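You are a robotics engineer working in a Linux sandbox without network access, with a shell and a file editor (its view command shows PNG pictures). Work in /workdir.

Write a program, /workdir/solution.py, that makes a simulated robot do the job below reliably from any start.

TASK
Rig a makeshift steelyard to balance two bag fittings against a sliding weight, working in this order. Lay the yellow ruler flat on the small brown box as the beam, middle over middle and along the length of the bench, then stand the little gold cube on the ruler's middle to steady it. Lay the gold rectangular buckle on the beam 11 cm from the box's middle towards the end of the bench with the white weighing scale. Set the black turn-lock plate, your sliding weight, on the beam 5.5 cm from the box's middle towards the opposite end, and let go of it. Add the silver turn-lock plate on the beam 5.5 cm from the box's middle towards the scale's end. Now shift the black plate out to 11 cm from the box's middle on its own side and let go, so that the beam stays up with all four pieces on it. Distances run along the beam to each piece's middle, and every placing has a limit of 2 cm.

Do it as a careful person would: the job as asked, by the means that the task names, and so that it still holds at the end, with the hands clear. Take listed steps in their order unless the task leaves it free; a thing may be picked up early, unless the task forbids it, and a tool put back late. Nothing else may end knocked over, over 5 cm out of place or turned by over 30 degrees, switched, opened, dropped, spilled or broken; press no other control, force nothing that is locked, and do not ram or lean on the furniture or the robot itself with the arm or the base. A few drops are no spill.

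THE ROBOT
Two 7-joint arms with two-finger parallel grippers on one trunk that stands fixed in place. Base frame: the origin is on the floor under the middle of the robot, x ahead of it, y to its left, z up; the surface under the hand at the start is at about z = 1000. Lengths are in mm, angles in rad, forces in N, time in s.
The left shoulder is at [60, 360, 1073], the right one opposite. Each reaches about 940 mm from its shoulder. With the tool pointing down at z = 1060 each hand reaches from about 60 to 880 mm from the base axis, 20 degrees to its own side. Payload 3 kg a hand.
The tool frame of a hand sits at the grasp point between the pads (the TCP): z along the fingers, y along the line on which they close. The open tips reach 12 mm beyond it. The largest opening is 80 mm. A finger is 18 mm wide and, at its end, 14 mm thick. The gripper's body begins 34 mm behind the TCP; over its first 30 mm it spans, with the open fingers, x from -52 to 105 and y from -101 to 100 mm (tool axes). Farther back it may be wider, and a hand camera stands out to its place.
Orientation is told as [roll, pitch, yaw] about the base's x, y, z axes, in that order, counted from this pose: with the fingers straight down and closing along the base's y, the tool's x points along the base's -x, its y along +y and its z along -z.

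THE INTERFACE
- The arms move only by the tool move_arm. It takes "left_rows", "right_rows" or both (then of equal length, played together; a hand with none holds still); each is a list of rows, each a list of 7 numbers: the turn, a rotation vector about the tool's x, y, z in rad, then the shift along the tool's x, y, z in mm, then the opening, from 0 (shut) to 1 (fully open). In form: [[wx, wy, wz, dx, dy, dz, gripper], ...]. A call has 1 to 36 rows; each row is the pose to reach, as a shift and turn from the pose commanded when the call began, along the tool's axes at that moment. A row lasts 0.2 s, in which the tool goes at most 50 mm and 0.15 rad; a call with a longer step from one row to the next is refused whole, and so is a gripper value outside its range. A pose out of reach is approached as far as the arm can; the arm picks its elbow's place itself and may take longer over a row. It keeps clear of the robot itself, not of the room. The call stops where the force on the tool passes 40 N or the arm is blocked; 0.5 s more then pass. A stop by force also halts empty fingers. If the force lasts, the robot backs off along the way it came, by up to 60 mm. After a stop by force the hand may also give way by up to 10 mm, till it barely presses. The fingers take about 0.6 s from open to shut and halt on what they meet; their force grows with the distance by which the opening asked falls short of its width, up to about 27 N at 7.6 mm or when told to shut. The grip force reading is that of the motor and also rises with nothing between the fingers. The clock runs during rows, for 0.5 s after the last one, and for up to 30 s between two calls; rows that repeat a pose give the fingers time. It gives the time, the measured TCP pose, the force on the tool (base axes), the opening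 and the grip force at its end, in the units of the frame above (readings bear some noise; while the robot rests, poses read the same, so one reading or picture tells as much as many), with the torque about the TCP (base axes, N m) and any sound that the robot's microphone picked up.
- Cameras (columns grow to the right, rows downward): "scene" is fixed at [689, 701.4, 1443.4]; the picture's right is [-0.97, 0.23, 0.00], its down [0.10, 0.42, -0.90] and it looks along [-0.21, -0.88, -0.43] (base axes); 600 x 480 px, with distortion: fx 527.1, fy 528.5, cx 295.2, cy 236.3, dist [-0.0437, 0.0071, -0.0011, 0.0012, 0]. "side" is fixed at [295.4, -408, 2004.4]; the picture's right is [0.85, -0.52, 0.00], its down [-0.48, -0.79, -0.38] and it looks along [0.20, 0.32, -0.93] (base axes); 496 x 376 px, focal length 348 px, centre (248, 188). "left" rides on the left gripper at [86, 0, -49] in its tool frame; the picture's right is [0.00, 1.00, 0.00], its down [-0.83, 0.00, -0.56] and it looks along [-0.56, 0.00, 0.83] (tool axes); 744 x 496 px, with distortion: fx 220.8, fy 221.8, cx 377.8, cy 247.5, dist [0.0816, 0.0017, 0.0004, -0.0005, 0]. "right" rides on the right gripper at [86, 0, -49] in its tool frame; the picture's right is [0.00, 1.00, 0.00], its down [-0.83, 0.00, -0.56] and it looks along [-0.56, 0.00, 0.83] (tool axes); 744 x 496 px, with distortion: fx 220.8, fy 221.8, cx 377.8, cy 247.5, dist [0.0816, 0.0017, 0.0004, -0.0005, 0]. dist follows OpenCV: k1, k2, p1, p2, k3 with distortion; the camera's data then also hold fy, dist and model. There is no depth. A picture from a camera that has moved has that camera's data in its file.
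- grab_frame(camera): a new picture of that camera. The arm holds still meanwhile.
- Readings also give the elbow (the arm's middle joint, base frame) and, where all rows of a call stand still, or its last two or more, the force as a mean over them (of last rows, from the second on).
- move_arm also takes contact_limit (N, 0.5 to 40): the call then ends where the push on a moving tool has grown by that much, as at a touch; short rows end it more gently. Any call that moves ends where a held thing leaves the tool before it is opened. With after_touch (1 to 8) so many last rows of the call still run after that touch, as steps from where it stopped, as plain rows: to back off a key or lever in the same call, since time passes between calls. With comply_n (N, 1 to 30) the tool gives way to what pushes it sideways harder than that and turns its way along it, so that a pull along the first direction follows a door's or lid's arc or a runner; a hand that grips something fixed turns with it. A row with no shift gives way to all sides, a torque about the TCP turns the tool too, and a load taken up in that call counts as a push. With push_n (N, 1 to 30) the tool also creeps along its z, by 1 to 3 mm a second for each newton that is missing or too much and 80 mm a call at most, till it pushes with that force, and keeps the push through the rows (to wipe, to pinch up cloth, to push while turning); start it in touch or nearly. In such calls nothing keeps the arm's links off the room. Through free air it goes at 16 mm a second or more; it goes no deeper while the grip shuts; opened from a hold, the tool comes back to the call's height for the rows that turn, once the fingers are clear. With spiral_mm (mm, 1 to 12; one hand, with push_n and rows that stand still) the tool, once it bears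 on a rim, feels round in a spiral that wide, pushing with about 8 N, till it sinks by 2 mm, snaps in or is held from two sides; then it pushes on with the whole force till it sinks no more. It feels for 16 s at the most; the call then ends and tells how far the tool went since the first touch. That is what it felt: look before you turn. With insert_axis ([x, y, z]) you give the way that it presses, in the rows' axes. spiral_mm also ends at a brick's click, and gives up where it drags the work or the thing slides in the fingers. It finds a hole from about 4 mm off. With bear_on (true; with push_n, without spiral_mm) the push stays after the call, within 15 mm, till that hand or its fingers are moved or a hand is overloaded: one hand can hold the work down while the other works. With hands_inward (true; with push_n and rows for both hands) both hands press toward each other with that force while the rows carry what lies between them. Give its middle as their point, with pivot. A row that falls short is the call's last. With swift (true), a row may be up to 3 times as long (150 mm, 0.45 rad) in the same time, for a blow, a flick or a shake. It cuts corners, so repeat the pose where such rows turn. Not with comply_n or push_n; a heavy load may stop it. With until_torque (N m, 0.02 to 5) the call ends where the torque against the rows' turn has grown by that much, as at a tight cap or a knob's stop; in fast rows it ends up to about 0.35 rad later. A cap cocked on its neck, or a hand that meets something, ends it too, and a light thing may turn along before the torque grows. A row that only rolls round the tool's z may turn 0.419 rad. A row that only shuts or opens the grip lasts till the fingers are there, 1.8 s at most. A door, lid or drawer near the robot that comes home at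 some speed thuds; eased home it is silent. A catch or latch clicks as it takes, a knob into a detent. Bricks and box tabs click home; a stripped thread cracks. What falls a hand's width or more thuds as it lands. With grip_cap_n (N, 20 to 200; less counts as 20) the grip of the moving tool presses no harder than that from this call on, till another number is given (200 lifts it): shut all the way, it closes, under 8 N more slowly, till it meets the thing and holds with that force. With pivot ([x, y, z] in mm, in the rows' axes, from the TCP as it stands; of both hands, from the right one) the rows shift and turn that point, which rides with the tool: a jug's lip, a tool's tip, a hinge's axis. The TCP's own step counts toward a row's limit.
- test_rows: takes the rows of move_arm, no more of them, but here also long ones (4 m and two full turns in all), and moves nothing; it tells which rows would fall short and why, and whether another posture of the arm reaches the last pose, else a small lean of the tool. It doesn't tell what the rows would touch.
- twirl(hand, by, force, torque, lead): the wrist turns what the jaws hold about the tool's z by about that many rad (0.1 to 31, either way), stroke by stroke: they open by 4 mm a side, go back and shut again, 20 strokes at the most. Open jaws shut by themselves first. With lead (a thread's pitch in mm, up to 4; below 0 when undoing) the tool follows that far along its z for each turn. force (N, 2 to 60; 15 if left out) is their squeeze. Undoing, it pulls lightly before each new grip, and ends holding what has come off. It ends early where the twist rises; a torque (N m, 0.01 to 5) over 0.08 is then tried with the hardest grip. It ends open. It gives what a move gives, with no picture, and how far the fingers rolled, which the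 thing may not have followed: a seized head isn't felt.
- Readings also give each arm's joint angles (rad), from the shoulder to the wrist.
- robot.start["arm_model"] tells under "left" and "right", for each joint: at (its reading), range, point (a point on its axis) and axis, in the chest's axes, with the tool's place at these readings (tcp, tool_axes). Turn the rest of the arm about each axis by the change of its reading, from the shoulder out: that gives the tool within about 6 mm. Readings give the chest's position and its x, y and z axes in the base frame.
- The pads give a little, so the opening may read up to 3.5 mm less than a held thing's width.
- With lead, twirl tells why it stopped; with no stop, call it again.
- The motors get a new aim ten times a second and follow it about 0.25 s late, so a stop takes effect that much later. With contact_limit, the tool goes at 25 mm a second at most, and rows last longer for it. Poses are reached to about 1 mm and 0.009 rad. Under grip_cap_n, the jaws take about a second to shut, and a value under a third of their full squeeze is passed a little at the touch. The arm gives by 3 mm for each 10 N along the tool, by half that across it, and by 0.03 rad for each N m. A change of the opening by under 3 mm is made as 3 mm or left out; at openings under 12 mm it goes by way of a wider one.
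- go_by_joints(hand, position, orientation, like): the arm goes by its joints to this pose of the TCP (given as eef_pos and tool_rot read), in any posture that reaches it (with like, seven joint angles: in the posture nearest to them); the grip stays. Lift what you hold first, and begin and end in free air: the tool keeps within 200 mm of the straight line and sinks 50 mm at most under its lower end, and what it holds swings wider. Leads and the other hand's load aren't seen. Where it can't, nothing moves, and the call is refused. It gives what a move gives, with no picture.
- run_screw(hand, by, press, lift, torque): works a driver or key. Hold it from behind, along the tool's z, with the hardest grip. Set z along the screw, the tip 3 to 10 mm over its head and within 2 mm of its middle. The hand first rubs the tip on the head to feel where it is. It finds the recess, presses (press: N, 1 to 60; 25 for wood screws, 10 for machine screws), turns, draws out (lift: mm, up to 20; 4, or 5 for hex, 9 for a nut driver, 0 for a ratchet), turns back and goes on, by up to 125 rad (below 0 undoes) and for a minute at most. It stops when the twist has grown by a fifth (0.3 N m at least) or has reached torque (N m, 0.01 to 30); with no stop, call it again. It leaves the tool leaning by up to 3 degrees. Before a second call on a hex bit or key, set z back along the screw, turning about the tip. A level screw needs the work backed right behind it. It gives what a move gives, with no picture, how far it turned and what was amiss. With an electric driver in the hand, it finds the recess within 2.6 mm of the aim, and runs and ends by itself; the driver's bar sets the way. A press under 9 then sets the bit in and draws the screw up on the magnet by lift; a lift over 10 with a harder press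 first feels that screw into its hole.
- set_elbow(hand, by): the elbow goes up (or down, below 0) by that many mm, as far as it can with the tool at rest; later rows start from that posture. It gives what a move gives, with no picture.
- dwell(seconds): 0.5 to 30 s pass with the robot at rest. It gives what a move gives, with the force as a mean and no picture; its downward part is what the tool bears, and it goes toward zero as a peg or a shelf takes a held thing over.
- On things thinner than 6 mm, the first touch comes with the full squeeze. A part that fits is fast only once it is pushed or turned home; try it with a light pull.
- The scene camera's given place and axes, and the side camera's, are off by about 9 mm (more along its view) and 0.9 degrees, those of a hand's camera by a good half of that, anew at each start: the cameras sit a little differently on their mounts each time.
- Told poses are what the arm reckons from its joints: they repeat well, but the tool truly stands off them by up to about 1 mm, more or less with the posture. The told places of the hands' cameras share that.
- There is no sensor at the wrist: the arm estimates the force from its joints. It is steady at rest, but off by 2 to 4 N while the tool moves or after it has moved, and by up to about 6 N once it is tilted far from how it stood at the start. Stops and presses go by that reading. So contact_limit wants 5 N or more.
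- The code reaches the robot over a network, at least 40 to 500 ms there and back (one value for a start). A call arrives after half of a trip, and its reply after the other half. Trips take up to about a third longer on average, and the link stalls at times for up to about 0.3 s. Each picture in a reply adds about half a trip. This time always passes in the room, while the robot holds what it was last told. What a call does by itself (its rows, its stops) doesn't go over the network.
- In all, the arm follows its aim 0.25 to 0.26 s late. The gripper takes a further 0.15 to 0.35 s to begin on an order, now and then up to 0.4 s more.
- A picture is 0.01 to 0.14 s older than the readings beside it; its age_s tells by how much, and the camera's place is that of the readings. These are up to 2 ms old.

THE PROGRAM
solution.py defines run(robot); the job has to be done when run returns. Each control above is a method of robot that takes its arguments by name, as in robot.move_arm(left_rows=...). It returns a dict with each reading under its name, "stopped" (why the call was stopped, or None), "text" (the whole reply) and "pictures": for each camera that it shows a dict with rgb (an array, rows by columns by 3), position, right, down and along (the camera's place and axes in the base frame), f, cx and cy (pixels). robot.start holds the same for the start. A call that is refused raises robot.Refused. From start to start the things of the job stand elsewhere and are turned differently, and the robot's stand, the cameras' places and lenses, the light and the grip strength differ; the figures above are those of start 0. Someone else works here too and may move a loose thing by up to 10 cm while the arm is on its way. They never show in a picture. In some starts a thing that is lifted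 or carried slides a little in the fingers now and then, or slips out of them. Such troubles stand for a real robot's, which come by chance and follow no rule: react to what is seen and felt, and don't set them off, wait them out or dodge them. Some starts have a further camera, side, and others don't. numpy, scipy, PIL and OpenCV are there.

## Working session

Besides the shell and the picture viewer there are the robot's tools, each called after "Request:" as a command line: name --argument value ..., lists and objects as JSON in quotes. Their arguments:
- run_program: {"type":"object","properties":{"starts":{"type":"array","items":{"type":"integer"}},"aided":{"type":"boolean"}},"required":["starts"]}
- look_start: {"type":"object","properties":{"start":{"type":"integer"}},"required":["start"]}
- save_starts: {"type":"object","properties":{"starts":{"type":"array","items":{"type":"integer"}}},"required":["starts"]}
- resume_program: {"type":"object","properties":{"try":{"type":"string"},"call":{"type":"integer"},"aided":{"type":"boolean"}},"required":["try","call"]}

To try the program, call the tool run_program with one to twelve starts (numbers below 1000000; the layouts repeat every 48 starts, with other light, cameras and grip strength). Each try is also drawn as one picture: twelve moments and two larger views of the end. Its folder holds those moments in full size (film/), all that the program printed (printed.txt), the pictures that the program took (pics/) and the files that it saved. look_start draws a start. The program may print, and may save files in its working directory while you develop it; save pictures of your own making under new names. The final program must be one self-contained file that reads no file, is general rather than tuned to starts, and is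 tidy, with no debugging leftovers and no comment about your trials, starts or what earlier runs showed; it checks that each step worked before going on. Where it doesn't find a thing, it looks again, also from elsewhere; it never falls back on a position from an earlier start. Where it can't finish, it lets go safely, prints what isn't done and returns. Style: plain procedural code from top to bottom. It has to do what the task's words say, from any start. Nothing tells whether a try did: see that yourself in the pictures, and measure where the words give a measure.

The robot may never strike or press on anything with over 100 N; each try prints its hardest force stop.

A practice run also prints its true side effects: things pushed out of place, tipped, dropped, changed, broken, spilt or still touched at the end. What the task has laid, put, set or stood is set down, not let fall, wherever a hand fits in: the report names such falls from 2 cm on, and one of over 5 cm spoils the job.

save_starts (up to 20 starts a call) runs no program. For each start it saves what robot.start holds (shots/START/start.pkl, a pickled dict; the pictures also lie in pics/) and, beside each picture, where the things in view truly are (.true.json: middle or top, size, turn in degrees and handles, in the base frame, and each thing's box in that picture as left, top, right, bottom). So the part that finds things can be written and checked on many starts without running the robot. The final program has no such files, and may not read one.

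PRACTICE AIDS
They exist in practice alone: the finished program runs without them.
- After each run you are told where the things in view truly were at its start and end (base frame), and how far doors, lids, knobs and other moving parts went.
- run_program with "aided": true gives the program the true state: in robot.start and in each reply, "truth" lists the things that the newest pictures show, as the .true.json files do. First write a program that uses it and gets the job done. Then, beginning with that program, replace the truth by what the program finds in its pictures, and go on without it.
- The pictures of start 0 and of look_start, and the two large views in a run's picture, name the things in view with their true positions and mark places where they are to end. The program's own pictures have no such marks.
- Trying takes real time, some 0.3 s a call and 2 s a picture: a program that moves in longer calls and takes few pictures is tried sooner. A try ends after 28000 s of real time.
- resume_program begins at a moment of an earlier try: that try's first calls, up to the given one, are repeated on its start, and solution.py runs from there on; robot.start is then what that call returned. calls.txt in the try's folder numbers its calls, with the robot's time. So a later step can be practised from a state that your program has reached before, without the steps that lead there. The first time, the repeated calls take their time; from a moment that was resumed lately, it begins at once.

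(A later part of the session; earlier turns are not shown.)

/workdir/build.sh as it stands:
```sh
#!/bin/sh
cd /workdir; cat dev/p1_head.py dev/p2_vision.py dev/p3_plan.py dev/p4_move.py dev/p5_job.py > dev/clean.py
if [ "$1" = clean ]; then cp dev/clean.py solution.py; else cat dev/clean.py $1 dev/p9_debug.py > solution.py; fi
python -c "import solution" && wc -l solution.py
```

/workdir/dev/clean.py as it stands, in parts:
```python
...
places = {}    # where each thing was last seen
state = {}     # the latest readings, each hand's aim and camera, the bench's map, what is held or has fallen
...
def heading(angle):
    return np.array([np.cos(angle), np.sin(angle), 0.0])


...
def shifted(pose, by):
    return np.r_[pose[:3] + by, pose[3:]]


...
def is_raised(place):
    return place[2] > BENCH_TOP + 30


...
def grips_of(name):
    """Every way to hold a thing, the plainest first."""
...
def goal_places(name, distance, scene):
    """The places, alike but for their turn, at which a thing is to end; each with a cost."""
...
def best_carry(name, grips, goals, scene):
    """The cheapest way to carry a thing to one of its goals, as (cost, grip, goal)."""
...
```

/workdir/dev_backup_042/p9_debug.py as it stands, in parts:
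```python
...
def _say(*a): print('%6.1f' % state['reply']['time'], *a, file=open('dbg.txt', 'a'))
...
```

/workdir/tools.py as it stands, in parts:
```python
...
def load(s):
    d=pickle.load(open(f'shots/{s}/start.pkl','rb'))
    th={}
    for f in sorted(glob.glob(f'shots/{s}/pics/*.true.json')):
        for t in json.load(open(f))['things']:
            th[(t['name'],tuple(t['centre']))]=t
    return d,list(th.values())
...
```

View /workdir/v/box049.png

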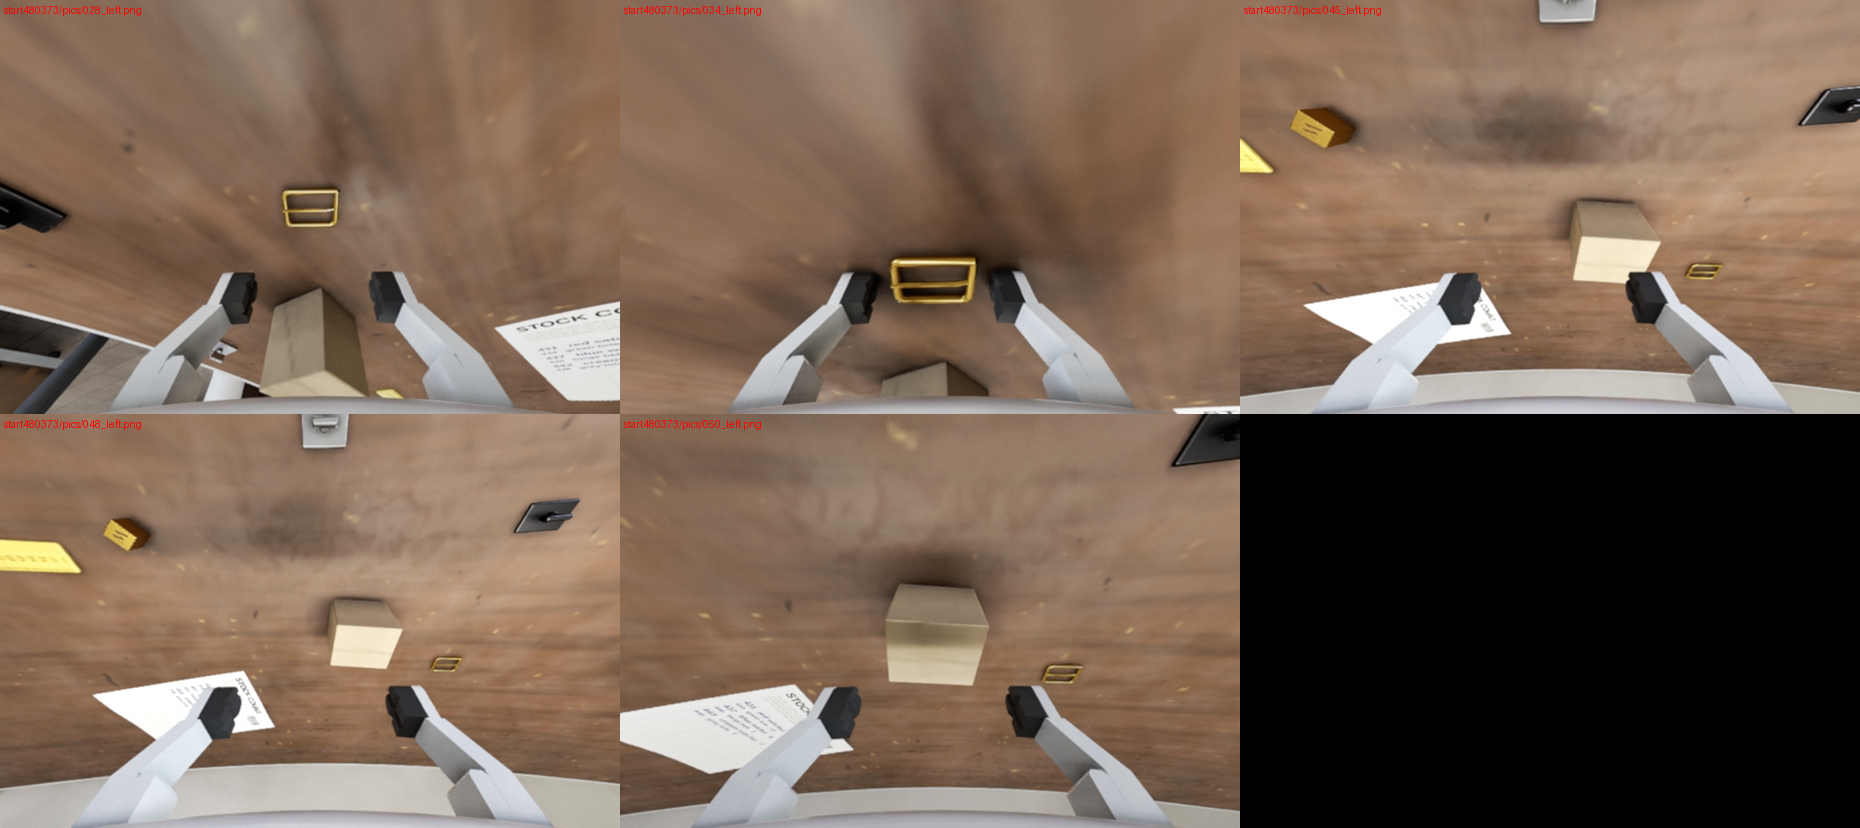

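```bash
cd /workdir; cat dev/p8_test.py; echo ------; cat dev/p9_debug.py | head -90; echo; grep -l "see box.*BIG\|FIND box" runs/*/dbg.txt 2>/dev/null | head -20
```

```text
# test: turn the ruler over and roll the cube first, then let the program put them right
_survey0 = survey
def survey():
    _survey0()
    for _ in range(3):
        grip, goal, _ = plan_roll()
        if not grip or not carry(grip, goal, False): find("cube", places["cube"])
        elif goal[4]: break
    places["cube"] = turned(places["cube"], int(places["box"][0] + places["ruler"][1]) % 4)
    state["fallen"] |= {"ruler", "cube"}
    _mark = globals()["marking"]
    def fake(view, name):
        r = _mark(view, name)
        if name == "ruler": globals()["marking"] = _mark; state["again"] = True; return 0.001
        return r
    globals()["marking"] = fake
_open0 = open_steps
def open_steps():
    if state.get("again") and "ruler" not in state["fallen"]:
        state["again"] = False; state["fallen"].add("ruler")
    return _open0()
------


# ================================================================ DEV ONLY
import pickle, time, traceback
LOG, _T, J = [], {}, []
def _say(*a): print('%6.1f' % state['reply']['time'], *a, file=open('dbg.txt', 'a'))
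def _note(r):
    m = {'ruler': 'ruler', 'small brown box': 'box', 'letter die': 'cube', 'buckle': 'buckle'}; pl = iter(PLATES)
    for t in r.get("truth") or []:
        n = m.get(t['name']) or (next(pl) if t['name'] == 'turn-lock plate' else None)
        if n: _T[n] = np.array([*t['centre'][:2], t['foot_top_z'][0], np.radians(t['yaw']), t['tilt'], t['centre'][2]])
def _p(n):
    if n not in places: return n + ' ?'
    p = places[n]; s = '%s (%d %d %d y%d' % (n, *p[:3].round(), np.degrees(p[3])) + (' p%d r%d)' % tuple(np.degrees(p[4:])) if p[4:].any() else ')')
    if n in _T:
        t = _T[n]; e = p[:3] - t[:3]; a = np.degrees(nearest_angle(p[3] - t[3], 0, QUARTER if n == 'cube' else np.pi))
        s += ' err %d %d %d a%d' % (*e.round(), round(a)) + (' TILT %d' % t[4] if t[4] > 2 else '') + (' BIG' if np.abs(e).max() > 6 or abs(a) > 8 else '')
    return s
class _Robot:
    def __init__(self, r): self.r, self.start, self.Refused = r, r.start, r.Refused
    def move_arm(self, **k):
        r = self.r.move_arm(**k); _note(r); h = 'left' if 'left_rows' in k else 'right'; J.append((r['time'], h, r[h + '_joint angles']))
        for l in r['text'].split('\n'):
            if 'out of reach' in l: _say('   REACH', l[:5], l[55:170])
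        if r['stopped'] and not k.get('contact_limit') or 'left the tool' in (r['stopped'] or ''): _say('   STOP', r['stopped'][:90])
        return r
    def go_by_joints(self, **k):
        _say('   UNWIND', k['hand'], reading(k['hand'], 'joint angles'), measured_pose(k['hand']).round(2))
        try: r = self.r.go_by_joints(**k)
        except self.r.Refused as e: _say('   UNWIND refused', e); raise
        _say('   UNWIND ->', r['stopped'], r[k['hand'] + '_joint angles']); return r
    def test_rows(self, **k): return self.r.test_rows(**k)
    def grab_frame(self, camera):
        r = self.r.grab_frame(camera=camera); _note(r); p = dict(r['pictures'][camera]); p['rgb'] = cv2.imencode('.png', p['rgb'])[1]
        LOG.append(dict(tag=[f.name for f in traceback.extract_stack() if f.name in ('survey', 'find', 'pick_up', 'set_down', 'inspect_beam', 'is_cube_tipped', 'carry')][-1:], hand=camera, pic=p, truth=dict(_T), places=dict(places), pose=measured_pose(camera), axes=measured_axes(camera), width=float(reading(camera, 'width')), time=state['reply']['time']))
        return r
def _wrap(fname, after, before=None):
    f = globals()[fname]
    def g(*a, **k):
        if before: before(*a, **k)
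        t0 = time.time(); r = f(*a, **k); state['dt'] = time.time() - t0
        if after: after(r, *a, **k)
        return r
    globals()[fname] = g
def _g(g): return '%s %s turn %d lean %d off %d lift %d' % (g['name'], g['hand'], np.degrees(g['turn']), round(np.degrees(g['lean'])), g['offset'], g['lift'])
_wrap('sightings', lambda r, *a, **k: state.update(fit=r[0][0] if r else 0))
_wrap('survey', lambda r: _say('survey %.0fs' % state['dt'], '; '.join(map(_p, SIZE)), 'along %.1f' % np.degrees(state['along']), [round(w[1] - places['box'][1] - 200 * np.sign(w[1])) for w, _ in state['ends']], state['scale side'], [np.round([m[0] for m in ms], 2) for ms in state['mounts'].values()]))
_wrap('locate', lambda r, v, n, *a, **k: _say('     #%d see' % (len(LOG) - 1), _p(n) if r else n + ' NONE', 'fit %.2f' % state['fit'], '%.1fs' % state['dt']))
_wrap('check_place', lambda r, h, n, s: r != 'moved' or _say('   check False', n, r))
_wrap('has_gone', lambda r, h, n: r and _say('   check False gone', _p(n)))
_wrap('find', None, lambda n, near: _say('  FIND', n, near[:3].round(), 'true', _T.get(n, np.zeros(6))[[0,1,2,4]].round().astype(int)))
_wrap('next_carry', lambda r, n, d: _say('PLAN %.0fs' % state['dt'], n, d, '->', _g(r[0]) if r[0] else None, r[1][:4].round(1) if r[0] else ''))
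_wrap('pick_up', lambda r, g, j: _say('  pick', r, 'w %.1f' % reading(g['hand'], 'width'), 'h %.1f' % (state['held']['height'] - g['height']) if r else '', _p(g['name'])))
_wrap('set_down', lambda r, goal: _say('  set', r))
_wrap('set_fingers', None, lambda h, o: state['held'] and _say('   release', _p(state['held']['name']), 'ruler tilt', _T.get('ruler', [0] * 5)[4]))
_wrap('travel', lambda r, h, goal, *a, **k: r or _say('   TRAVEL SHORT', h, measured_pose(h).round(2), goal.round(2)))
_wrap('marking', lambda r, v, n: _say('     mark', n, '%.4f' % r))
_wrap('is_cube_tipped', lambda r: _say('  FACE tipped', r, _p('cube')))
_wrap('hand_over', lambda r, t: _say('  HANDOVER', state['held']['hand'], _T['ruler'].round(1)))
_wrap('has_drifted', lambda r, h: _say('   DRIFT', r, h, (measured_pose(h) - state['aim'][h]).round(2)))
np.set_printoptions(suppress=True)
_run = run
def run(r):
    try: _run(_Robot(r))
    finally:
        _say('END', '; '.join(map(_p, SIZE)))
        pickle.dump(dict(log=LOG, joints=J, state={k: v for k, v in state.items() if k not in ('reply', 'held')}), open('log2.pkl', 'wb'))

runs/011_start13/dbg.txt
runs/019_start69/dbg.txt
runs/020_start2/dbg.txt
runs/026_start6/dbg.txt
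runs/041_start218/dbg.txt
```

```bash
cd /workdir; cat > dev/p8_box.py <<'E'

# test: the box is not where it was seen, from the moment the ruler's carry is planned
_next0 = next_carry
def next_carry(name, distance):
    grip, goal = _next0(name, distance)
    if grip and grip["name"] == "ruler" and is_raised(goal) and not state.get("faked"):
        state["faked"] = True
        rng = np.random.RandomState(int(abs(places["ruler"][0] * 1000 + places["cube"][1] * 77)) % 100000)
        true = places["box"]
        for _ in range(12):
            off = heading(rng.uniform(0, 2 * np.pi)) * rng.uniform(40, 100)
            places["box"] = shifted(true, off)
            _, g, t = best_carry("ruler", grips_of("ruler"), goal_places("ruler", 0, places), places)
            if g:
                _say("FAKE box off by", off.round())
                return g, t
        places["box"] = true
    return grip, goal
E
./build.sh dev/p8_box.py
```

```text
1323 solution.py
```

Request:
run_program --starts '[8001,8006,8011,8016,8021,8026,8031,8036,8041,8046]' --aided true

```text
start 8001: the program ran to its end; ended at 301 s after 126 calls; force stops 0; side effects: none; picture: runs/050_start8001/film.png
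truly, at the start (base frame, mm): ruler middle [499.0, -236.0, 1001.0], turned -90.0 degrees; small brown box middle [670.0, -50.0, 1035.0], turned -90.0 degrees; letter die middle [753.0, -238.0, 1011.0], turned -163.0 degrees; buckle middle [669.0, 242.0, 1002.0], turned 126.0 degrees; turn-lock plate middle [590.0, 200.0, 1008.0], turned -90.0 degrees; turn-lock plate middle [510.0, -40.0, 1008.0], turned -90.0 degrees; counting scale tare key middle [553.0, 488.0, 1050.0], slid to -0.0 (shut 0.0, open 2.0); sample key middle [553.0, 516.0, 1050.0], slid to -0.0 (shut 0.0, open 2.0); eyelet box middle [735.0, 600.0, 1170.0], turned -87.0 degrees; zip stop box middle [735.0, 600.0, 1126.0], turned -93.0 degrees; counting scale pan middle [708.0, 620.0, 1099.0], slid to 0.5 (shut -2.0, open 12.0)
truly, at the end (base frame, mm): ruler middle [691.0, -35.0, 1071.0], turned -89.0 degrees; small brown box middle [695.0, -40.0, 1035.0], turned -90.0 degrees; letter die middle [693.0, -41.0, 1084.0], turned 90.0 degrees; buckle middle [692.0, 66.0, 1075.0], turned 91.0 degrees; turn-lock plate middle [694.0, -152.0, 1081.0], turned -90.0 degrees; turn-lock plate middle [693.0, 13.0, 1081.0], turned -89.0 degrees; counting scale pan middle [708.0, 620.0, 1099.0], slid to 0.5 (shut -2.0, open 12.0); zip stop box middle [735.0, 600.0, 1126.0], turned -93.0 degrees; counting scale middle [680.0, 620.0, 1040.0], turned -90.0 degrees; parcel tape roll middle [620.0, -800.0, 1072.0], turned 91.0 degrees
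truly, parts that move: counting scale tare key slides from 0 (shut) to 2 (open) mm: -0 at the start, -0 to -0 on the way, -0 at the end; sample key slides from 0 (shut) to 2 (open) mm: -0 at the start, -0 to -0 on the way, -0 at the end; counting scale pan slides from -2 (shut) to 12 (open) mm: 0.5 at the start, 0.5 to 0.5 on the way, 0.5 at the end
Done: the beam is up with all four pieces in their places.

start 8006: the program ran to its end; ended at 337 s after 145 calls; force stops 0; side effects: none; picture: runs/050_start8006/film.png
truly, at the start (base frame, mm): ruler middle [506.0, -407.0, 1001.0], turned -90.0 degrees; small brown box middle [670.0, 0.0, 1035.0], turned -90.0 degrees; letter die middle [738.0, -236.0, 1011.0], turned -91.0 degrees; buckle middle [574.0, 156.0, 1002.0], turned 173.0 degrees; turn-lock plate middle [590.0, 250.0, 1008.0], turned -90.0 degrees; turn-lock plate middle [510.0, 10.0, 1008.0], turned -90.0 degrees; counting scale tare key middle [553.0, 538.0, 1050.0], slid to -0.0 (shut 0.0, open 2.0); sample key middle [553.0, 566.0, 1050.0], slid to -0.0 (shut 0.0, open 2.0)
truly, at the end (base frame, mm): ruler middle [666.0, 41.0, 1071.0], turned -91.0 degrees; small brown box middle [666.0, 41.0, 1035.0], turned -75.0 degrees; letter die middle [669.0, 40.0, 1084.0], turned 0.0 degrees; buckle middle [669.0, 153.0, 1075.0], turned 90.0 degrees; turn-lock plate middle [663.0, -70.0, 1081.0], turned -90.0 degrees; turn-lock plate middle [666.0, 95.0, 1081.0], turned -91.0 degrees; parcel tape roll middle [620.0, -750.0, 1072.0], turned 91.0 degrees; counting scale middle [680.0, 670.0, 1040.0], turned -90.0 degrees; parcel tape roll middle [620.0, -750.0, 1024.0], turned 37.0 degrees
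truly, parts that move: counting scale tare key slides from 0 (shut) to 2 (open) mm: -0 at the start, -0 to -0 on the way, -0 at the end; sample key slides from 0 (shut) to 2 (open) mm: -0 at the start, -0 to -0 on the way, -0 at the end; counting scale pan slides from -2 (shut) to 12 (open) mm: 0.5 at the start, 0.5 to 0.5 on the way, 0.5 at the end
The ruler could not be placed and was put back.
Done: the beam is up with all four pieces in their places.

start 8011: the program ran to its end; ended at 346 s after 157 calls; force stops 0; side effects: none; picture: runs/050_start8011/film.png
truly, at the start (base frame, mm): ruler middle [584.0, -296.0, 1001.0], turned -90.0 degrees; small brown box middle [670.0, 0.0, 1035.0], turned -90.0 degrees; letter die middle [495.0, -77.0, 1011.0], turned -10.0 degrees; buckle middle [774.0, 74.0, 1002.0], turned 175.0 degrees; turn-lock plate middle [590.0, 250.0, 1008.0], turned -90.0 degrees; turn-lock plate middle [510.0, 10.0, 1008.0], turned -90.0 degrees; counting scale tare key middle [553.0, 538.0, 1050.0], slid to -0.0 (shut 0.0, open 2.0); sample key middle [553.0, 566.0, 1050.0], slid to -0.0 (shut 0.0, open 2.0)
truly, at the end (base frame, mm): ruler middle [673.0, 0.0, 1071.0], turned -90.0 degrees; small brown box middle [675.0, 1.0, 1035.0], turned -90.0 degrees; letter die middle [672.0, 1.0, 1084.0], turned 0.0 degrees; buckle middle [671.0, 111.0, 1075.0], turned -90.0 degrees; turn-lock plate middle [676.0, -109.0, 1081.0], turned -89.0 degrees; turn-lock plate middle [672.0, 57.0, 1081.0], turned -89.0 degrees; parcel tape roll middle [620.0, -750.0, 1072.0], turned 91.0 degrees; counting scale middle [680.0, 670.0, 1040.0], turned -90.0 degrees; parcel tape roll middle [620.0, -750.0, 1024.0],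 turned 37.0 degrees
truly, parts that move: counting scale tare key slides from 0 (shut) to 2 (open) mm: -0 at the start, -0 to -0 on the way, -0 at the end; sample key slides from 0 (shut) to 2 (open) mm: -0 at the start, -0 to -0 on the way, -0 at the end; counting scale pan slides from -2 (shut) to 12 (open) mm: 0.5 at the start, 0.5 to 0.5 on the way, 0.5 at the end
The ruler fell from the fingers; looking for it.
Done: the beam is up with all four pieces in their places.

start 8016: the program ran to its end; ended at 415 s after 163 calls; force stops 0; side effects: none; picture: runs/050_start8016/film.png
truly, at the start (base frame, mm): ruler middle [533.0, -433.0, 1001.0], turned -90.0 degrees; small brown box middle [670.0, 0.0, 1035.0], turned -90.0 degrees; letter die middle [824.0, -87.0, 1011.0], turned -48.0 degrees; buckle middle [688.0, 155.0, 1002.0], turned -46.0 degrees; turn-lock plate middle [590.0, 250.0, 1008.0], turned -90.0 degrees; turn-lock plate middle [510.0, 10.0, 1008.0], turned -90.0 degrees; counting scale tare key middle [553.0, 538.0, 1050.0], slid to -0.0 (shut 0.0, open 2.0)
truly, at the end (base frame, mm): ruler middle [670.0, 6.0, 1071.0], turned 89.0 degrees; small brown box middle [670.0, 0.0, 1035.0], turned -90.0 degrees; letter die middle [670.0, 1.0, 1084.0], turned -1.0 degrees; buckle middle [669.0, 112.0, 1075.0], turned -91.0 degrees; turn-lock plate middle [673.0, -109.0, 1081.0], turned -90.0 degrees; turn-lock plate middle [672.0, 58.0, 1081.0], turned -90.0 degrees; parcel tape roll middle [620.0, -750.0, 1072.0], turned 91.0 degrees; counting scale pan middle [708.0, 670.0, 1099.0], slid to 0.5 (shut -2.0, open 12.0); zip stop box middle [735.0, 650.0, 1126.0], turned -93.0 degrees; counting scale middle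 [680.0, 670.0, 1040.0], turned -90.0 degrees; parcel tape roll middle [620.0, -750.0, 1024.0], turned 37.0 degrees
truly, parts that move: counting scale tare key slides from 0 (shut) to 2 (open) mm: -0 at the start, -0 to -0 on the way, -0 at the end; sample key slides from 0 (shut) to 2 (open) mm: -0 at the start, -0 to -0 on the way, -0 at the end; counting scale pan slides from -2 (shut) to 12 (open) mm: 0.5 at the start, 0.5 to 0.5 on the way, 0.5 at the end
The ruler fell from the fingers; looking for it.
The silver plate fell from the fingers; looking for it.
Done: the beam is up with all four pieces in their places.

start 8021: the program ran to its end; ended at 401 s after 155 calls; force stops 0; side effects: none; picture: runs/050_start8021/film.png
truly, at the start (base frame, mm): ruler middle [668.0, -412.0, 1001.0], turned -90.0 degrees; small brown box middle [720.0, 50.0, 1035.0], turned -90.0 degrees; letter die middle [530.0, -81.0, 1011.0], turned 172.0 degrees; buckle middle [689.0, 130.0, 1002.0], turned -179.0 degrees; turn-lock plate middle [640.0, 300.0, 1008.0], turned -90.0 degrees; turn-lock plate middle [560.0, 60.0, 1008.0], turned -90.0 degrees; order sheet middle [1020.0, -220.0, 1000.0], its own corners [[942.0, -385.0, 1000.0], [1149.0, -348.0, 1000.0], [1098.0, -56.0, 1000.0], [891.0, -92.0, 1000.0]], 100% lying open
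truly, at the end (base frame, mm): ruler middle [721.0, 50.0, 1071.0], turned 90.0 degrees; small brown box middle [720.0, 50.0, 1035.0], turned -90.0 degrees; letter die middle [722.0, 49.0, 1084.0], turned -180.0 degrees; buckle middle [718.0, 159.0, 1075.0], turned 90.0 degrees; turn-lock plate middle [723.0, -62.0, 1081.0], turned -90.0 degrees; turn-lock plate middle [720.0, 104.0, 1081.0], turned -90.0 degrees; parcel tape roll middle [670.0, -700.0, 1072.0], turned 91.0 degrees; parcel tape roll middle [670.0, -700.0, 1024.0], turned 37.0 degrees
truly, parts that move: counting scale tare key slides from 0 (shut) to 2 (open) mm: -0 at the start, -0 to -0 on the way, -0 at the end; sample key slides from 0 (shut) to 2 (open) mm: -0 at the start, -0 to -0 on the way, -0 at the end; counting scale pan slides from -2 (shut) to 12 (open) mm: 0.5 at the start, 0.5 to 0.5 on the way, 0.5 at the end
The ruler fell from the fingers; looking for it.
Done: the beam is up with all four pieces in their places.

start 8026: the program ran to its end; ended at 398 s after 148 calls; force stops 0; side effects: rule tipped; picture: runs/050_start8026/film.png
truly, at the start (base frame, mm): ruler middle [660.0, -241.0, 1001.0], turned -90.0 degrees; small brown box middle [720.0, 0.0, 1035.0], turned -90.0 degrees; letter die middle [612.0, -364.0, 1011.0], turned -142.0 degrees; buckle middle [548.0, -50.0, 1002.0], turned 169.0 degrees; turn-lock plate middle [640.0, 250.0, 1008.0], turned -90.0 degrees; turn-lock plate middle [560.0, 10.0, 1008.0], turned -90.0 degrees
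truly, at the end (base frame, mm): ruler middle [734.0, 0.0, 1071.0], turned -90.0 degrees; small brown box middle [735.0, 2.0, 1035.0], turned -89.0 degrees; letter die middle [734.0, 1.0, 1084.0], turned -180.0 degrees; buckle middle [735.0, 110.0, 1075.0], turned -91.0 degrees; turn-lock plate middle [737.0, -108.0, 1081.0], turned -89.0 degrees; turn-lock plate middle [735.0, 58.0, 1081.0], turned -89.0 degrees; parcel tape roll middle [670.0, -750.0, 1072.0], turned 91.0 degrees; eyelet box middle [785.0, 650.0, 1170.0], turned -87.0 degrees; parcel tape roll middle [670.0, -750.0, 1024.0], turned 37.0 degrees
truly, parts that move: counting scale tare key slides from 0 (shut) to 2 (open) mm: -0 at the start, -0 to -0 on the way, -0 at the end; sample key slides from 0 (shut) to 2 (open) mm: -0 at the start, -0 to -0 on the way, -0 at the end; counting scale pan slides from -2 (shut) to 12 (open) mm: 0.5 at the start, 0.5 to 0.5 on the way, 0.5 at the end
The cube was not picked up; looking for it again.
Done: the beam is up with all four pieces in their places.

start 8031: the program ran to its end; ended at 382 s after 158 calls; force stops 0; side effects: none; picture: runs/050_start8031/film.png
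truly, at the start (base frame, mm): ruler middle [541.0, -284.0, 1001.0], turned -90.0 degrees; small brown box middle [670.0, 0.0, 1035.0], turned -90.0 degrees; letter die middle [585.0, -46.0, 1011.0], turned -172.0 degrees; buckle middle [666.0, 99.0, 1002.0], turned 34.0 degrees; turn-lock plate middle [590.0, 250.0, 1008.0], turned -90.0 degrees; turn-lock plate middle [510.0, 10.0, 1008.0], turned -90.0 degrees; counting scale tare key middle [553.0, 538.0, 1050.0], slid to -0.0 (shut 0.0, open 2.0); sample key middle [553.0, 566.0, 1050.0], slid to -0.0 (shut 0.0, open 2.0)
truly, at the end (base frame, mm): ruler middle [669.0, 0.0, 1071.0], turned -91.0 degrees; small brown box middle [670.0, 0.0, 1035.0], turned -90.0 degrees; letter die middle [668.0, 3.0, 1084.0], turned -90.0 degrees; buckle middle [670.0, 111.0, 1075.0], turned 90.0 degrees; turn-lock plate middle [668.0, -111.0, 1081.0], turned -91.0 degrees; turn-lock plate middle [670.0, 55.0, 1081.0], turned -91.0 degrees; parcel tape roll middle [620.0, -750.0, 1072.0], turned 91.0 degrees; counting scale middle [680.0, 670.0, 1040.0], turned -90.0 degrees; parcel tape roll middle [620.0, -750.0, 1024.0], turned 37.0 degrees
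truly, parts that move: counting scale tare key slides from 0 (shut) to 2 (open) mm: -0 at the start, -0 to -0 on the way, -0 at the end; sample key slides from 0 (shut) to 2 (open) mm: -0 at the start, -0 to -0 on the way, -0 at the end; counting scale pan slides from -2 (shut) to 12 (open) mm: 0.5 at the start, 0.5 to 0.5 on the way, 0.5 at the end
Done: the beam is up with all four pieces in their places.

start 8036: the program ran to its end; ended at 344 s after 140 calls; force stops 0; side effects: rule tipped; picture: runs/050_start8036/film.png
truly, at the start (base frame, mm): ruler middle [583.0, -241.0, 1001.0], turned -90.0 degrees; small brown box middle [720.0, 0.0, 1035.0], turned -90.0 degrees; letter die middle [808.0, -298.0, 1011.0], turned -100.0 degrees; buckle middle [554.0, 173.0, 1002.0], turned 164.0 degrees; turn-lock plate middle [640.0, 250.0, 1008.0], turned -90.0 degrees; turn-lock plate middle [560.0, 10.0, 1008.0], turned -90.0 degrees; counting scale tare key middle [603.0, 538.0, 1050.0], slid to -0.0 (shut 0.0, open 2.0); sample key middle [603.0, 566.0, 1050.0], slid to -0.0 (shut 0.0, open 2.0)
truly, at the end (base frame, mm): ruler middle [721.0, 0.0, 1071.0], turned -89.0 degrees; small brown box middle [720.0, 0.0, 1035.0], turned -90.0 degrees; letter die middle [720.0, -3.0, 1084.0], turned -88.0 degrees; buckle middle [721.0, 111.0, 1075.0], turned 91.0 degrees; turn-lock plate middle [722.0, -112.0, 1081.0], turned -89.0 degrees; turn-lock plate middle [720.0, 54.0, 1081.0], turned -89.0 degrees; parcel tape roll middle [670.0, -750.0, 1072.0], turned 91.0 degrees; parcel tape roll middle [670.0, -750.0, 1024.0], turned 37.0 degrees
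truly, parts that move: counting scale tare key slides from 0 (shut) to 2 (open) mm: -0 at the start, -0 to -0 on the way, -0 at the end; sample key slides from 0 (shut) to 2 (open) mm: -0 at the start, -0 to -0 on the way, -0 at the end; counting scale pan slides from -2 (shut) to 12 (open) mm: 0.5 at the start, 0.5 to 0.5 on the way, 0.5 at the end
Done: the beam is up with all four pieces in their places.

start 8041: the program ran to its end; ended at 360 s after 135 calls; force stops 0; side effects: none; picture: runs/050_start8041/film.png
truly, at the start (base frame, mm): ruler middle [721.0, -301.0, 1001.0], turned -90.0 degrees; small brown box middle [670.0, 100.0, 1035.0], turned -90.0 degrees; letter die middle [488.0, -161.0, 1011.0], turned 119.0 degrees; buckle middle [556.0, 279.0, 1002.0], turned 96.0 degrees; turn-lock plate middle [590.0, 350.0, 1008.0], turned -90.0 degrees; turn-lock plate middle [510.0, 110.0, 1008.0], turned -90.0 degrees; counting scale tare key middle [553.0, 638.0, 1050.0], slid to -0.0 (shut 0.0, open 2.0); sample key middle [553.0, 666.0, 1050.0], slid to -0.0 (shut 0.0, open 2.0); eyelet box middle [735.0, 750.0, 1170.0], turned -87.0 degrees; zip stop box middle [735.0, 750.0, 1126.0], turned -93.0 degrees; counting scale pan middle [708.0, 770.0, 1099.0], slid to 0.5 (shut -2.0, open 12.0)
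truly, at the end (base frame, mm): ruler middle [670.0, 104.0, 1071.0], turned -89.0 degrees; small brown box middle [670.0, 100.0, 1035.0], turned -90.0 degrees; letter die middle [671.0, 99.0, 1084.0], turned -178.0 degrees; buckle middle [672.0, 210.0, 1075.0], turned 91.0 degrees; turn-lock plate middle [674.0, -10.0, 1081.0], turned -89.0 degrees; turn-lock plate middle [670.0, 154.0, 1081.0], turned -89.0 degrees; parcel tape roll middle [620.0, -650.0, 1072.0], turned 91.0 degrees; parcel tape roll middle [620.0, -650.0, 1024.0], turned 37.0 degrees; small tape roll middle [550.0, -821.0, 1081.0], turned -90.0 degrees; eyelet box middle [735.0, 750.0, 1170.0], turned -87.0 degrees; lid middle [770.0, -730.0, 1222.0], turned -90.0 degrees; tape stand middle [550.0, -830.0, 1057.0], turned -90.0 degrees; zip stop box middle [735.0, 750.0, 1126.0], turned -93.0 degrees; parcel tape roll middle [771.0, -621.0, 1072.0], turned -71.0 degrees
truly, parts that move: counting scale tare key slides from 0 (shut) to 2 (open) mm: -0 at the start, -0 to -0 on the way, -0 at the end; sample key slides from 0 (shut) to 2 (open) mm: -0 at the start, -0 to -0 on the way, -0 at the end; counting scale pan slides from -2 (shut) to 12 (open) mm: 0.5 at the start, 0.5 to 0.5 on the way, 0.5 at the end
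The ruler was not picked up; looking for it again.
Done: the beam is up with all four pieces in their places.

start 8046: the program ran to its end; ended at 421 s after 175 calls; force stops 0; side effects: none; picture: runs/050_start8046/film.png
truly, at the start (base frame, mm): ruler middle [519.0, -390.0, 1001.0], turned -90.0 degrees; small brown box middle [670.0, 0.0, 1035.0], turned -90.0 degrees; letter die middle [646.0, -287.0, 1011.0], turned -62.0 degrees; buckle middle [523.0, 173.0, 1002.0], turned -20.0 degrees; turn-lock plate middle [590.0, 250.0, 1008.0], turned -90.0 degrees; turn-lock plate middle [510.0, 10.0, 1008.0], turned -90.0 degrees; counting scale tare key middle [553.0, 538.0, 1050.0], slid to -0.0 (shut 0.0, open 2.0); sample key middle [553.0, 566.0, 1050.0], slid to -0.0 (shut 0.0, open 2.0)
truly, at the end (base frame, mm): ruler middle [669.0, 20.0, 1071.0], turned 90.0 degrees; small brown box middle [669.0, 18.0, 1035.0], turned -90.0 degrees; letter die middle [669.0, 19.0, 1084.0], turned -90.0 degrees; buckle middle [670.0, 127.0, 1075.0], turned -90.0 degrees; turn-lock plate middle [669.0, -94.0, 1081.0], turned -91.0 degrees; turn-lock plate middle [670.0, 72.0, 1081.0], turned -90.0 degrees; parcel tape roll middle [620.0, -750.0, 1072.0], turned 91.0 degrees; counting scale middle [680.0, 670.0, 1040.0], turned -90.0 degrees; parcel tape roll middle [620.0, -750.0, 1024.0], turned 37.0 degrees
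truly, parts that move: counting scale tare key slides from 0 (shut) to 2 (open) mm: -0 at the start, -0 to -0 on the way, -0 at the end; sample key slides from 0 (shut) to 2 (open) mm: -0 at the start, -0 to -0 on the way, -0 at the end; counting scale pan slides from -2 (shut) to 12 (open) mm: 0.5 at the start, 0.5 to 0.5 on the way, 0.5 at the end
The ruler fell from the fingers; looking for it.
The ruler fell from the fingers; looking for it.
The cube fell from the fingers; looking for it.
Done: the beam is up with all four pieces in their places.
```

```bash
cd /workdir; cp dev/final_048.py solution.py; for d in runs/050_*; do echo "== $d"; grep -A16 FAKE $d/dbg.txt | grep -v -E "PLAN|UNWIND|DRIFT|mark" | cut -c1-120 | head -11; done
```

```text
== runs/050_start8001
  34.7 FAKE box off by [96. 10.  0.]
  69.2      #8 see ruler (500 -236 1000 y88) err 1 0 0 a-1 fit 0.72 2.0s
  77.8      #9 see ruler NONE fit 0.00 0.8s
  80.5   pick True w 32.9 h 0.5 ruler (500 -240 1000 y88) err 0 -4 0 a-1
  88.3      #10 see box NONE fit 0.00 0.5s
  88.3    release ruler (765 -42 1071 y89) err 0 -3 -1 a0 ruler tilt 0.0
  92.0   set True
  96.6      #11 see box (694 -40 1000 y88) err -1 0 0 a-1 fit 0.63 0.2s
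  96.6      #11 see ruler (765 -43 1000 y89) err 0 -4 0 a0 fit 0.68 0.6s
 104.1      #12 see ruler (767 -38 1000 y89) err 2 1 0 a-1 fit 0.86 0.8s
 113.0      #13 see ruler NONE fit 0.00 0.6s
== runs/050_start8006
  35.1 FAKE box off by [  2. 100.   0.]
  69.7      #8 see ruler (507 -414 1000 y90) err 1 -7 0 a1 BIG fit 0.70 1.5s
  78.1      #9 see ruler NONE fit 0.00 0.5s
  80.2   pick True w 33.0 h 0.7 ruler (507 -406 1000 y90) err 0 1 0 a1
  93.7      #10 see box (667 41 1000 y105) err 1 0 0 a1 fit 0.47 0.5s
  93.7    check False box moved
  95.6   set False
 105.5    release ruler (507 -406 1001 y90) err 1 1 1 a0 ruler tilt 0.0
 109.4   set True
 123.9      #11 see box (668 42 1000 y105) err 2 1 0 a0 fit 0.57 0.6s
 130.9      #12 see ruler (506 -403 1000 y91) err 0 4 0 a0 fit 0.71 1.5s
== runs/050_start8011
  34.9 FAKE box off by [ 59. -31.   0.]
  68.2      #8 see ruler (583 -300 1000 y90) err -1 -4 0 a0 fit 0.72 1.0s
  76.7      #9 see ruler (583 -209 1000 y89) err -1 87 0 a0 BIG fit 0.42 0.7s
  78.4   pick True w 33.1 h 0.5 ruler (583 -296 1000 y90) err -1 0 0 a0
  86.1      #10 see box NONE fit 0.00 0.3s
  86.1    release ruler (729 -29 1071 y90) err 0 -1 1 a0 ruler tilt 0.0
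  89.7   set True
  94.2      #11 see box NONE fit 0.00 0.4s
  94.2      #11 see ruler (727 -28 1000 y88) err -2 0 0 a0 fit 0.59 0.4s
  94.2   FIND box [ 729.  -29. 1000.] true [ 675    1 1000    0]
  96.2      #12 see box (672 1 1000 y89) err -3 0 0 a0 fit 0.69 0.6s
== runs/050_start8016
 106.2 FAKE box off by [-32.  30.   0.]
 121.5      #11 see ruler (533 -433 1000 y91) err 0 0 0 a1 fit 0.72 1.0s
 130.7      #12 see ruler (534 -500 1000 y91) err 1 -67 0 a1 BIG fit 0.43 0.7s
 132.9   pick True w 33.0 h 0.5 ruler (533 -431 1000 y91) err 0 2 0 a1
 134.5    STOP stopped in row 10 (right hand): the held thing left the tool; the commanded pose is now th
 137.5    TRAVEL SHORT right [ 534.4  -296.7  1043.5    -0.63   -0.  ] [ 639.24   30.4  1106.5     1.58    0.  ]
 137.5   set False
 137.5   set False
 141.2   FIND ruler [ 534. -297. 1044.] true [ 537 -320 1000    0]
 143.6      #13 see ruler (535 -314 994 y136 p2 r0) err -2 6 -6 a0 BIG fit 0.70 11.9s
 151.7      #14 see ruler (533 -319 1000 y136) err -4 1 0 a0 fit 0.62 4.2s
== runs/050_start8021
 113.3 FAKE box off by [-44. -58.   0.]
 129.4      #11 see ruler (668 -412 1000 y90) err 0 0 0 a0 fit 0.73 0.8s
 139.5      #12 see ruler NONE fit 0.00 1.8s
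 142.4   pick True w 33.0 h 0.5 ruler (668 -412 1000 y90) err 0 0 0 a0
 143.7    STOP stopped in row 27 (right hand): the held thing left the tool; the commanded pose is now th
 150.1    TRAVEL SHORT right [ 585.4   -56.9  1092.1     1.19    0.  ] [ 674.43   -8.83 1106.5     1.57    0.  ]
 150.1   set False
 150.1   set False
 153.1   FIND ruler [ 585.  -57. 1092.] true [ 590  -80 1000    0]
 157.0      #13 see ruler (590 -81 1000 y59) err 0 -1 0 a0 fit 0.68 13.1s
 168.4      #14 see ruler (590 -80 1000 y59) err 0 0 0 a0 fit 0.71 10.2s
== runs/050_start8026
  43.1 FAKE box off by [55. -5.  0.]
  77.5      #8 see ruler (660 -241 1000 y90) err 0 0 0 a0 fit 0.83 0.7s
  88.3      #9 see ruler (660 -240 1000 y90) err 0 1 0 a0 fit 0.61 0.6s
  91.2   pick True w 32.9 h 0.5 ruler (660 -241 1000 y90) err 0 0 0 a0
 100.4      #10 see box NONE fit 0.00 0.8s
 100.4    release ruler (776 -3 1071 y90) err 1 0 -1 a0 ruler tilt 0.0
 105.5   set True
 110.7      #11 see box (735 2 1000 y89) err 0 0 0 a-1 fit 0.52 0.2s
 110.7      #11 see ruler (818 -4 1000 y95) err 0 1 0 a0 TILT 180 fit 0.62 0.3s
 127.4      #12 see ruler (820 -5 1000 y96) err 2 0 0 a1 TILT 180 fit 0.88 1.5s
 142.1      #13 see ruler (820 -6 1000 y96) err 2 -1 0 a0 TILT 180 fit 0.73 2.1s
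== runs/050_start8031
  99.3 FAKE box off by [-34. -82.   0.]
 114.1      #11 see ruler (541 -282 1000 y90) err 0 2 0 a0 fit 0.69 1.3s
 122.8      #12 see ruler (541 -280 1000 y90) err 0 4 0 a0 fit 0.66 2.1s
 125.8   pick True w 33.1 h 0.5 ruler (541 -283 1000 y90) err 0 1 0 a0
 132.8      #13 see box NONE fit 0.00 0.3s
 132.8    release ruler (636 -82 1071 y90) err 0 1 1 a0 ruler tilt 0.0
 136.3   set True
 140.8      #14 see box NONE fit 0.00 0.6s
 140.8      #14 see ruler NONE fit 0.00 0.8s
 140.8   FIND box [ 636.  -82. 1000.] true [ 670    0 1000    0]
 142.7      #15 see box NONE fit 0.00 1.5s
== runs/050_start8036
  36.9 FAKE box off by [ 47. -11.   0.]
  71.9      #8 see ruler (583 -240 1000 y90) err 0 1 0 a0 fit 0.76 0.7s
  80.9      #9 see ruler NONE fit 0.00 1.4s
  84.0   pick True w 33.0 h 0.5 ruler (583 -242 1000 y90) err 0 -1 0 a0
  92.3      #10 see box NONE fit 0.00 0.4s
  92.3    release ruler (763 -17 1071 y89) err -1 -1 1 a0 ruler tilt 0.0
  96.2   set True
 100.9      #11 see box (719 0 1000 y89) err -1 0 0 a0 fit 0.62 0.5s
 100.9      #11 see ruler (804 -15 1000 y93) err 1 1 0 a0 TILT 180 fit 0.67 1.0s
 117.1      #12 see ruler (800 -17 1000 y92) err -3 -1 0 a-2 TILT 180 fit 0.81 1.9s
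 126.5      #13 see ruler (801 -17 1000 y92) err -2 -1 0 a-1 TILT 180 fit 0.74 1.2s
== runs/050_start8041
  40.8 FAKE box off by [  4. -74.   0.]
  76.0      #8 see ruler (721 -301 1000 y90) err 0 0 0 a0 fit 0.71 0.5s
  86.4      #9 see ruler (722 -300 1000 y90) err 1 1 0 a0 fit 0.65 0.5s
  89.7   pick True w 33.2 h 0.5 ruler (721 -299 1000 y90) err 0 2 0 a0
  99.1      #10 see box NONE fit 0.00 0.2s
  99.1    release ruler (672 28 1071 y89) err -1 2 -1 a1 ruler tilt 0.0
 103.7   set True
 108.5      #11 see box NONE fit 0.00 1.0s
 108.5      #11 see ruler (686 40 1000 y87) err 13 12 0 a-2 TILT 22 BIG fit 0.36 0.9s
 108.5   FIND box [ 672.   28. 1000.] true [ 670  100 1000    0]
 111.3      #12 see box (669 101 1000 y89) err -1 1 0 a-1 fit 0.36 1.5s
== runs/050_start8046
  35.3 FAKE box off by [-22.  60.   0.]
  68.4      #8 see ruler (518 -390 1000 y89) err -1 0 0 a0 fit 0.72 0.5s
  76.9      #9 see ruler (518 -395 1000 y89) err -1 -5 0 a-1 fit 0.63 1.2s
  79.7   pick True w 33.3 h 0.5 ruler (518 -391 1000 y89) err -1 -1 0 a0
  80.7    STOP stopped in row 30 (right hand): the held thing left the tool; the commanded pose is now th
  87.6    TRAVEL SHORT right [ 545.     57.5  1092.1     1.58    0.  ] [ 646.55   57.29 1106.5     1.57    0.  ]
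  87.6   set False
  87.6   set False
  90.8   FIND ruler [ 545.   58. 1092.] true [ 546   49 1000    8]
  95.4      #10 see ruler (544 60 1006 y80 p7 r0) err -2 11 6 a-5 TILT 8 BIG fit 0.56 7.7s
 102.7      #11 see ruler (540 41 1006 y266 p3 r0) err -6 -8 6 a2 TILT 8 BIG fit 0.57 7.8s
```

```bash
cd /workdir; cat dev/v2.py | head -50; cat dev/ed.py; python - <<'E'
import pickle, glob, cv2, numpy as np
ims=[]
for d in ['runs/047_start5102','runs/047_start5203','runs/047_start5304','runs/050_start8036','runs/050_start8041','runs/050_start8011']:
    L=pickle.load(open(d+'/log2.pkl','rb'))['log']
    e=[e for e in L if e['tag']==['set_down']][0]
    im=cv2.imdecode(e['pic']['rgb'],1)[...,::-1].copy()
    im=cv2.resize(im,(558,372)); cv2.putText(im,d[5:],(5,20),0,0.6,(0,0,255),2); ims.append(im)
cv2.imwrite('v/rel.png',np.vstack([np.hstack(ims[:3]),np.hstack(ims[3:])]))
E
```

```text
import sys, time, pickle, glob; sys.path.insert(0,'dev')
from tools import *
for f in ('p1_head','p2_vision','p3_plan','p4_move'): exec(open(f'/workdir/dev/{f}.py').read())
np.set_printoptions(precision=1,suppress=True,linewidth=200)
def logs2(pat='runs/*_start*'):
    for f in sorted(glob.glob(pat+'/log2.pkl')):
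        yield f.split('/')[1], pickle.load(open(f,'rb'))
def dec(e):
    p = dict(e['pic']); p['rgb'] = cv2.imdecode(p['rgb'], 1); return p
def P6(t): return np.r_[t[:4],0,0]
def hview(e,D):
    mount=max(D['state']['mounts'][e['hand']],key=lambda m:m[0])
    v=view_of(dec(e),e['pose'][:3]+e['axes']@mount[1],e['axes']@mount[2])
    bl=np.array(finger_blocks(e['width'])+[HAND_BLOCKS[0]],float)+[[-1.5]*3,[1.5,1.5,-1]]
    v=with_solids(v,[(e['pose'][:3],e['axes'],bl)]); C=D.setdefault('cast',{})
    if e['hand'] not in C:
        f=[x for x in D['log'] if x['hand']==e['hand']][0]; C[e['hand']]=0; C[e['hand']]=cast_of(hview(f,D))
    return dict(v,colours=colours_of(v)-C[e['hand']])
def nsurvey(D): return sum(e['tag']==['survey'] for e in D['log'])
def use(D,e=None):
    state.clear(); state.update(D['state']); places.clear()
    if e is not None: places.update(e['places'])
def err(n,p,t):
    return np.r_[(p[:3]-t[:3])@turn_z(t[3]),np.degrees(nearest_angle(p[3]-t[3],0,QUARTER if n=='cube' else np.pi))]
def draw(v,items,crop=None,z=2,half=150):
    im=np.clip(v['rgb'],0,255).astype(np.uint8).copy(); im=cv2.resize(im,None,fx=z,fy=z,interpolation=cv2.INTER_CUBIC)
    for n,p,c in items:
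        P=edge_model(shape_of(n),40)[0].reshape(-1,3)@axes_of(p).T+p[:3]; q=(P-v['origin'])@v['axes']@v['lens'].T; q=q[q[:,2]>5]; q=q[:,:2]/q[:,2:]
        for x,y in q: 
            x,y=int(z*(x+.5)),int(z*(y+.5))
            if 0<=x<im.shape[1] and 0<=y<im.shape[0]: im[y,x]=c
    if crop is not None:
        q=(crop[:3]-v['origin'])@v['axes']@v['lens'].T; x,y=(z*q[:2]/q[2]).astype(int); x=np.clip(x,half,im.shape[1]-half); y=np.clip(y,half,im.shape[0]-half); im=im[y-half:y+half,x-half:x+half]
    return im
def getD(run): return pickle.load(open(f'runs/{run}/log2.pkl','rb'))
def sub(f,a,b):
    f='/workdir/dev/'+f; s=open(f).read(); assert s.count(a)==1,(f,a,s.count(a)); open(f,'w').write(s.replace(a,b))
def cut(f,a,b,new):
    f='/workdir/dev/'+f; s=open(f).read(); i=s.index(a); j=s.index(b,i) if b else len(s); open(f,'w').write(s[:i]+new+s[j:])
```

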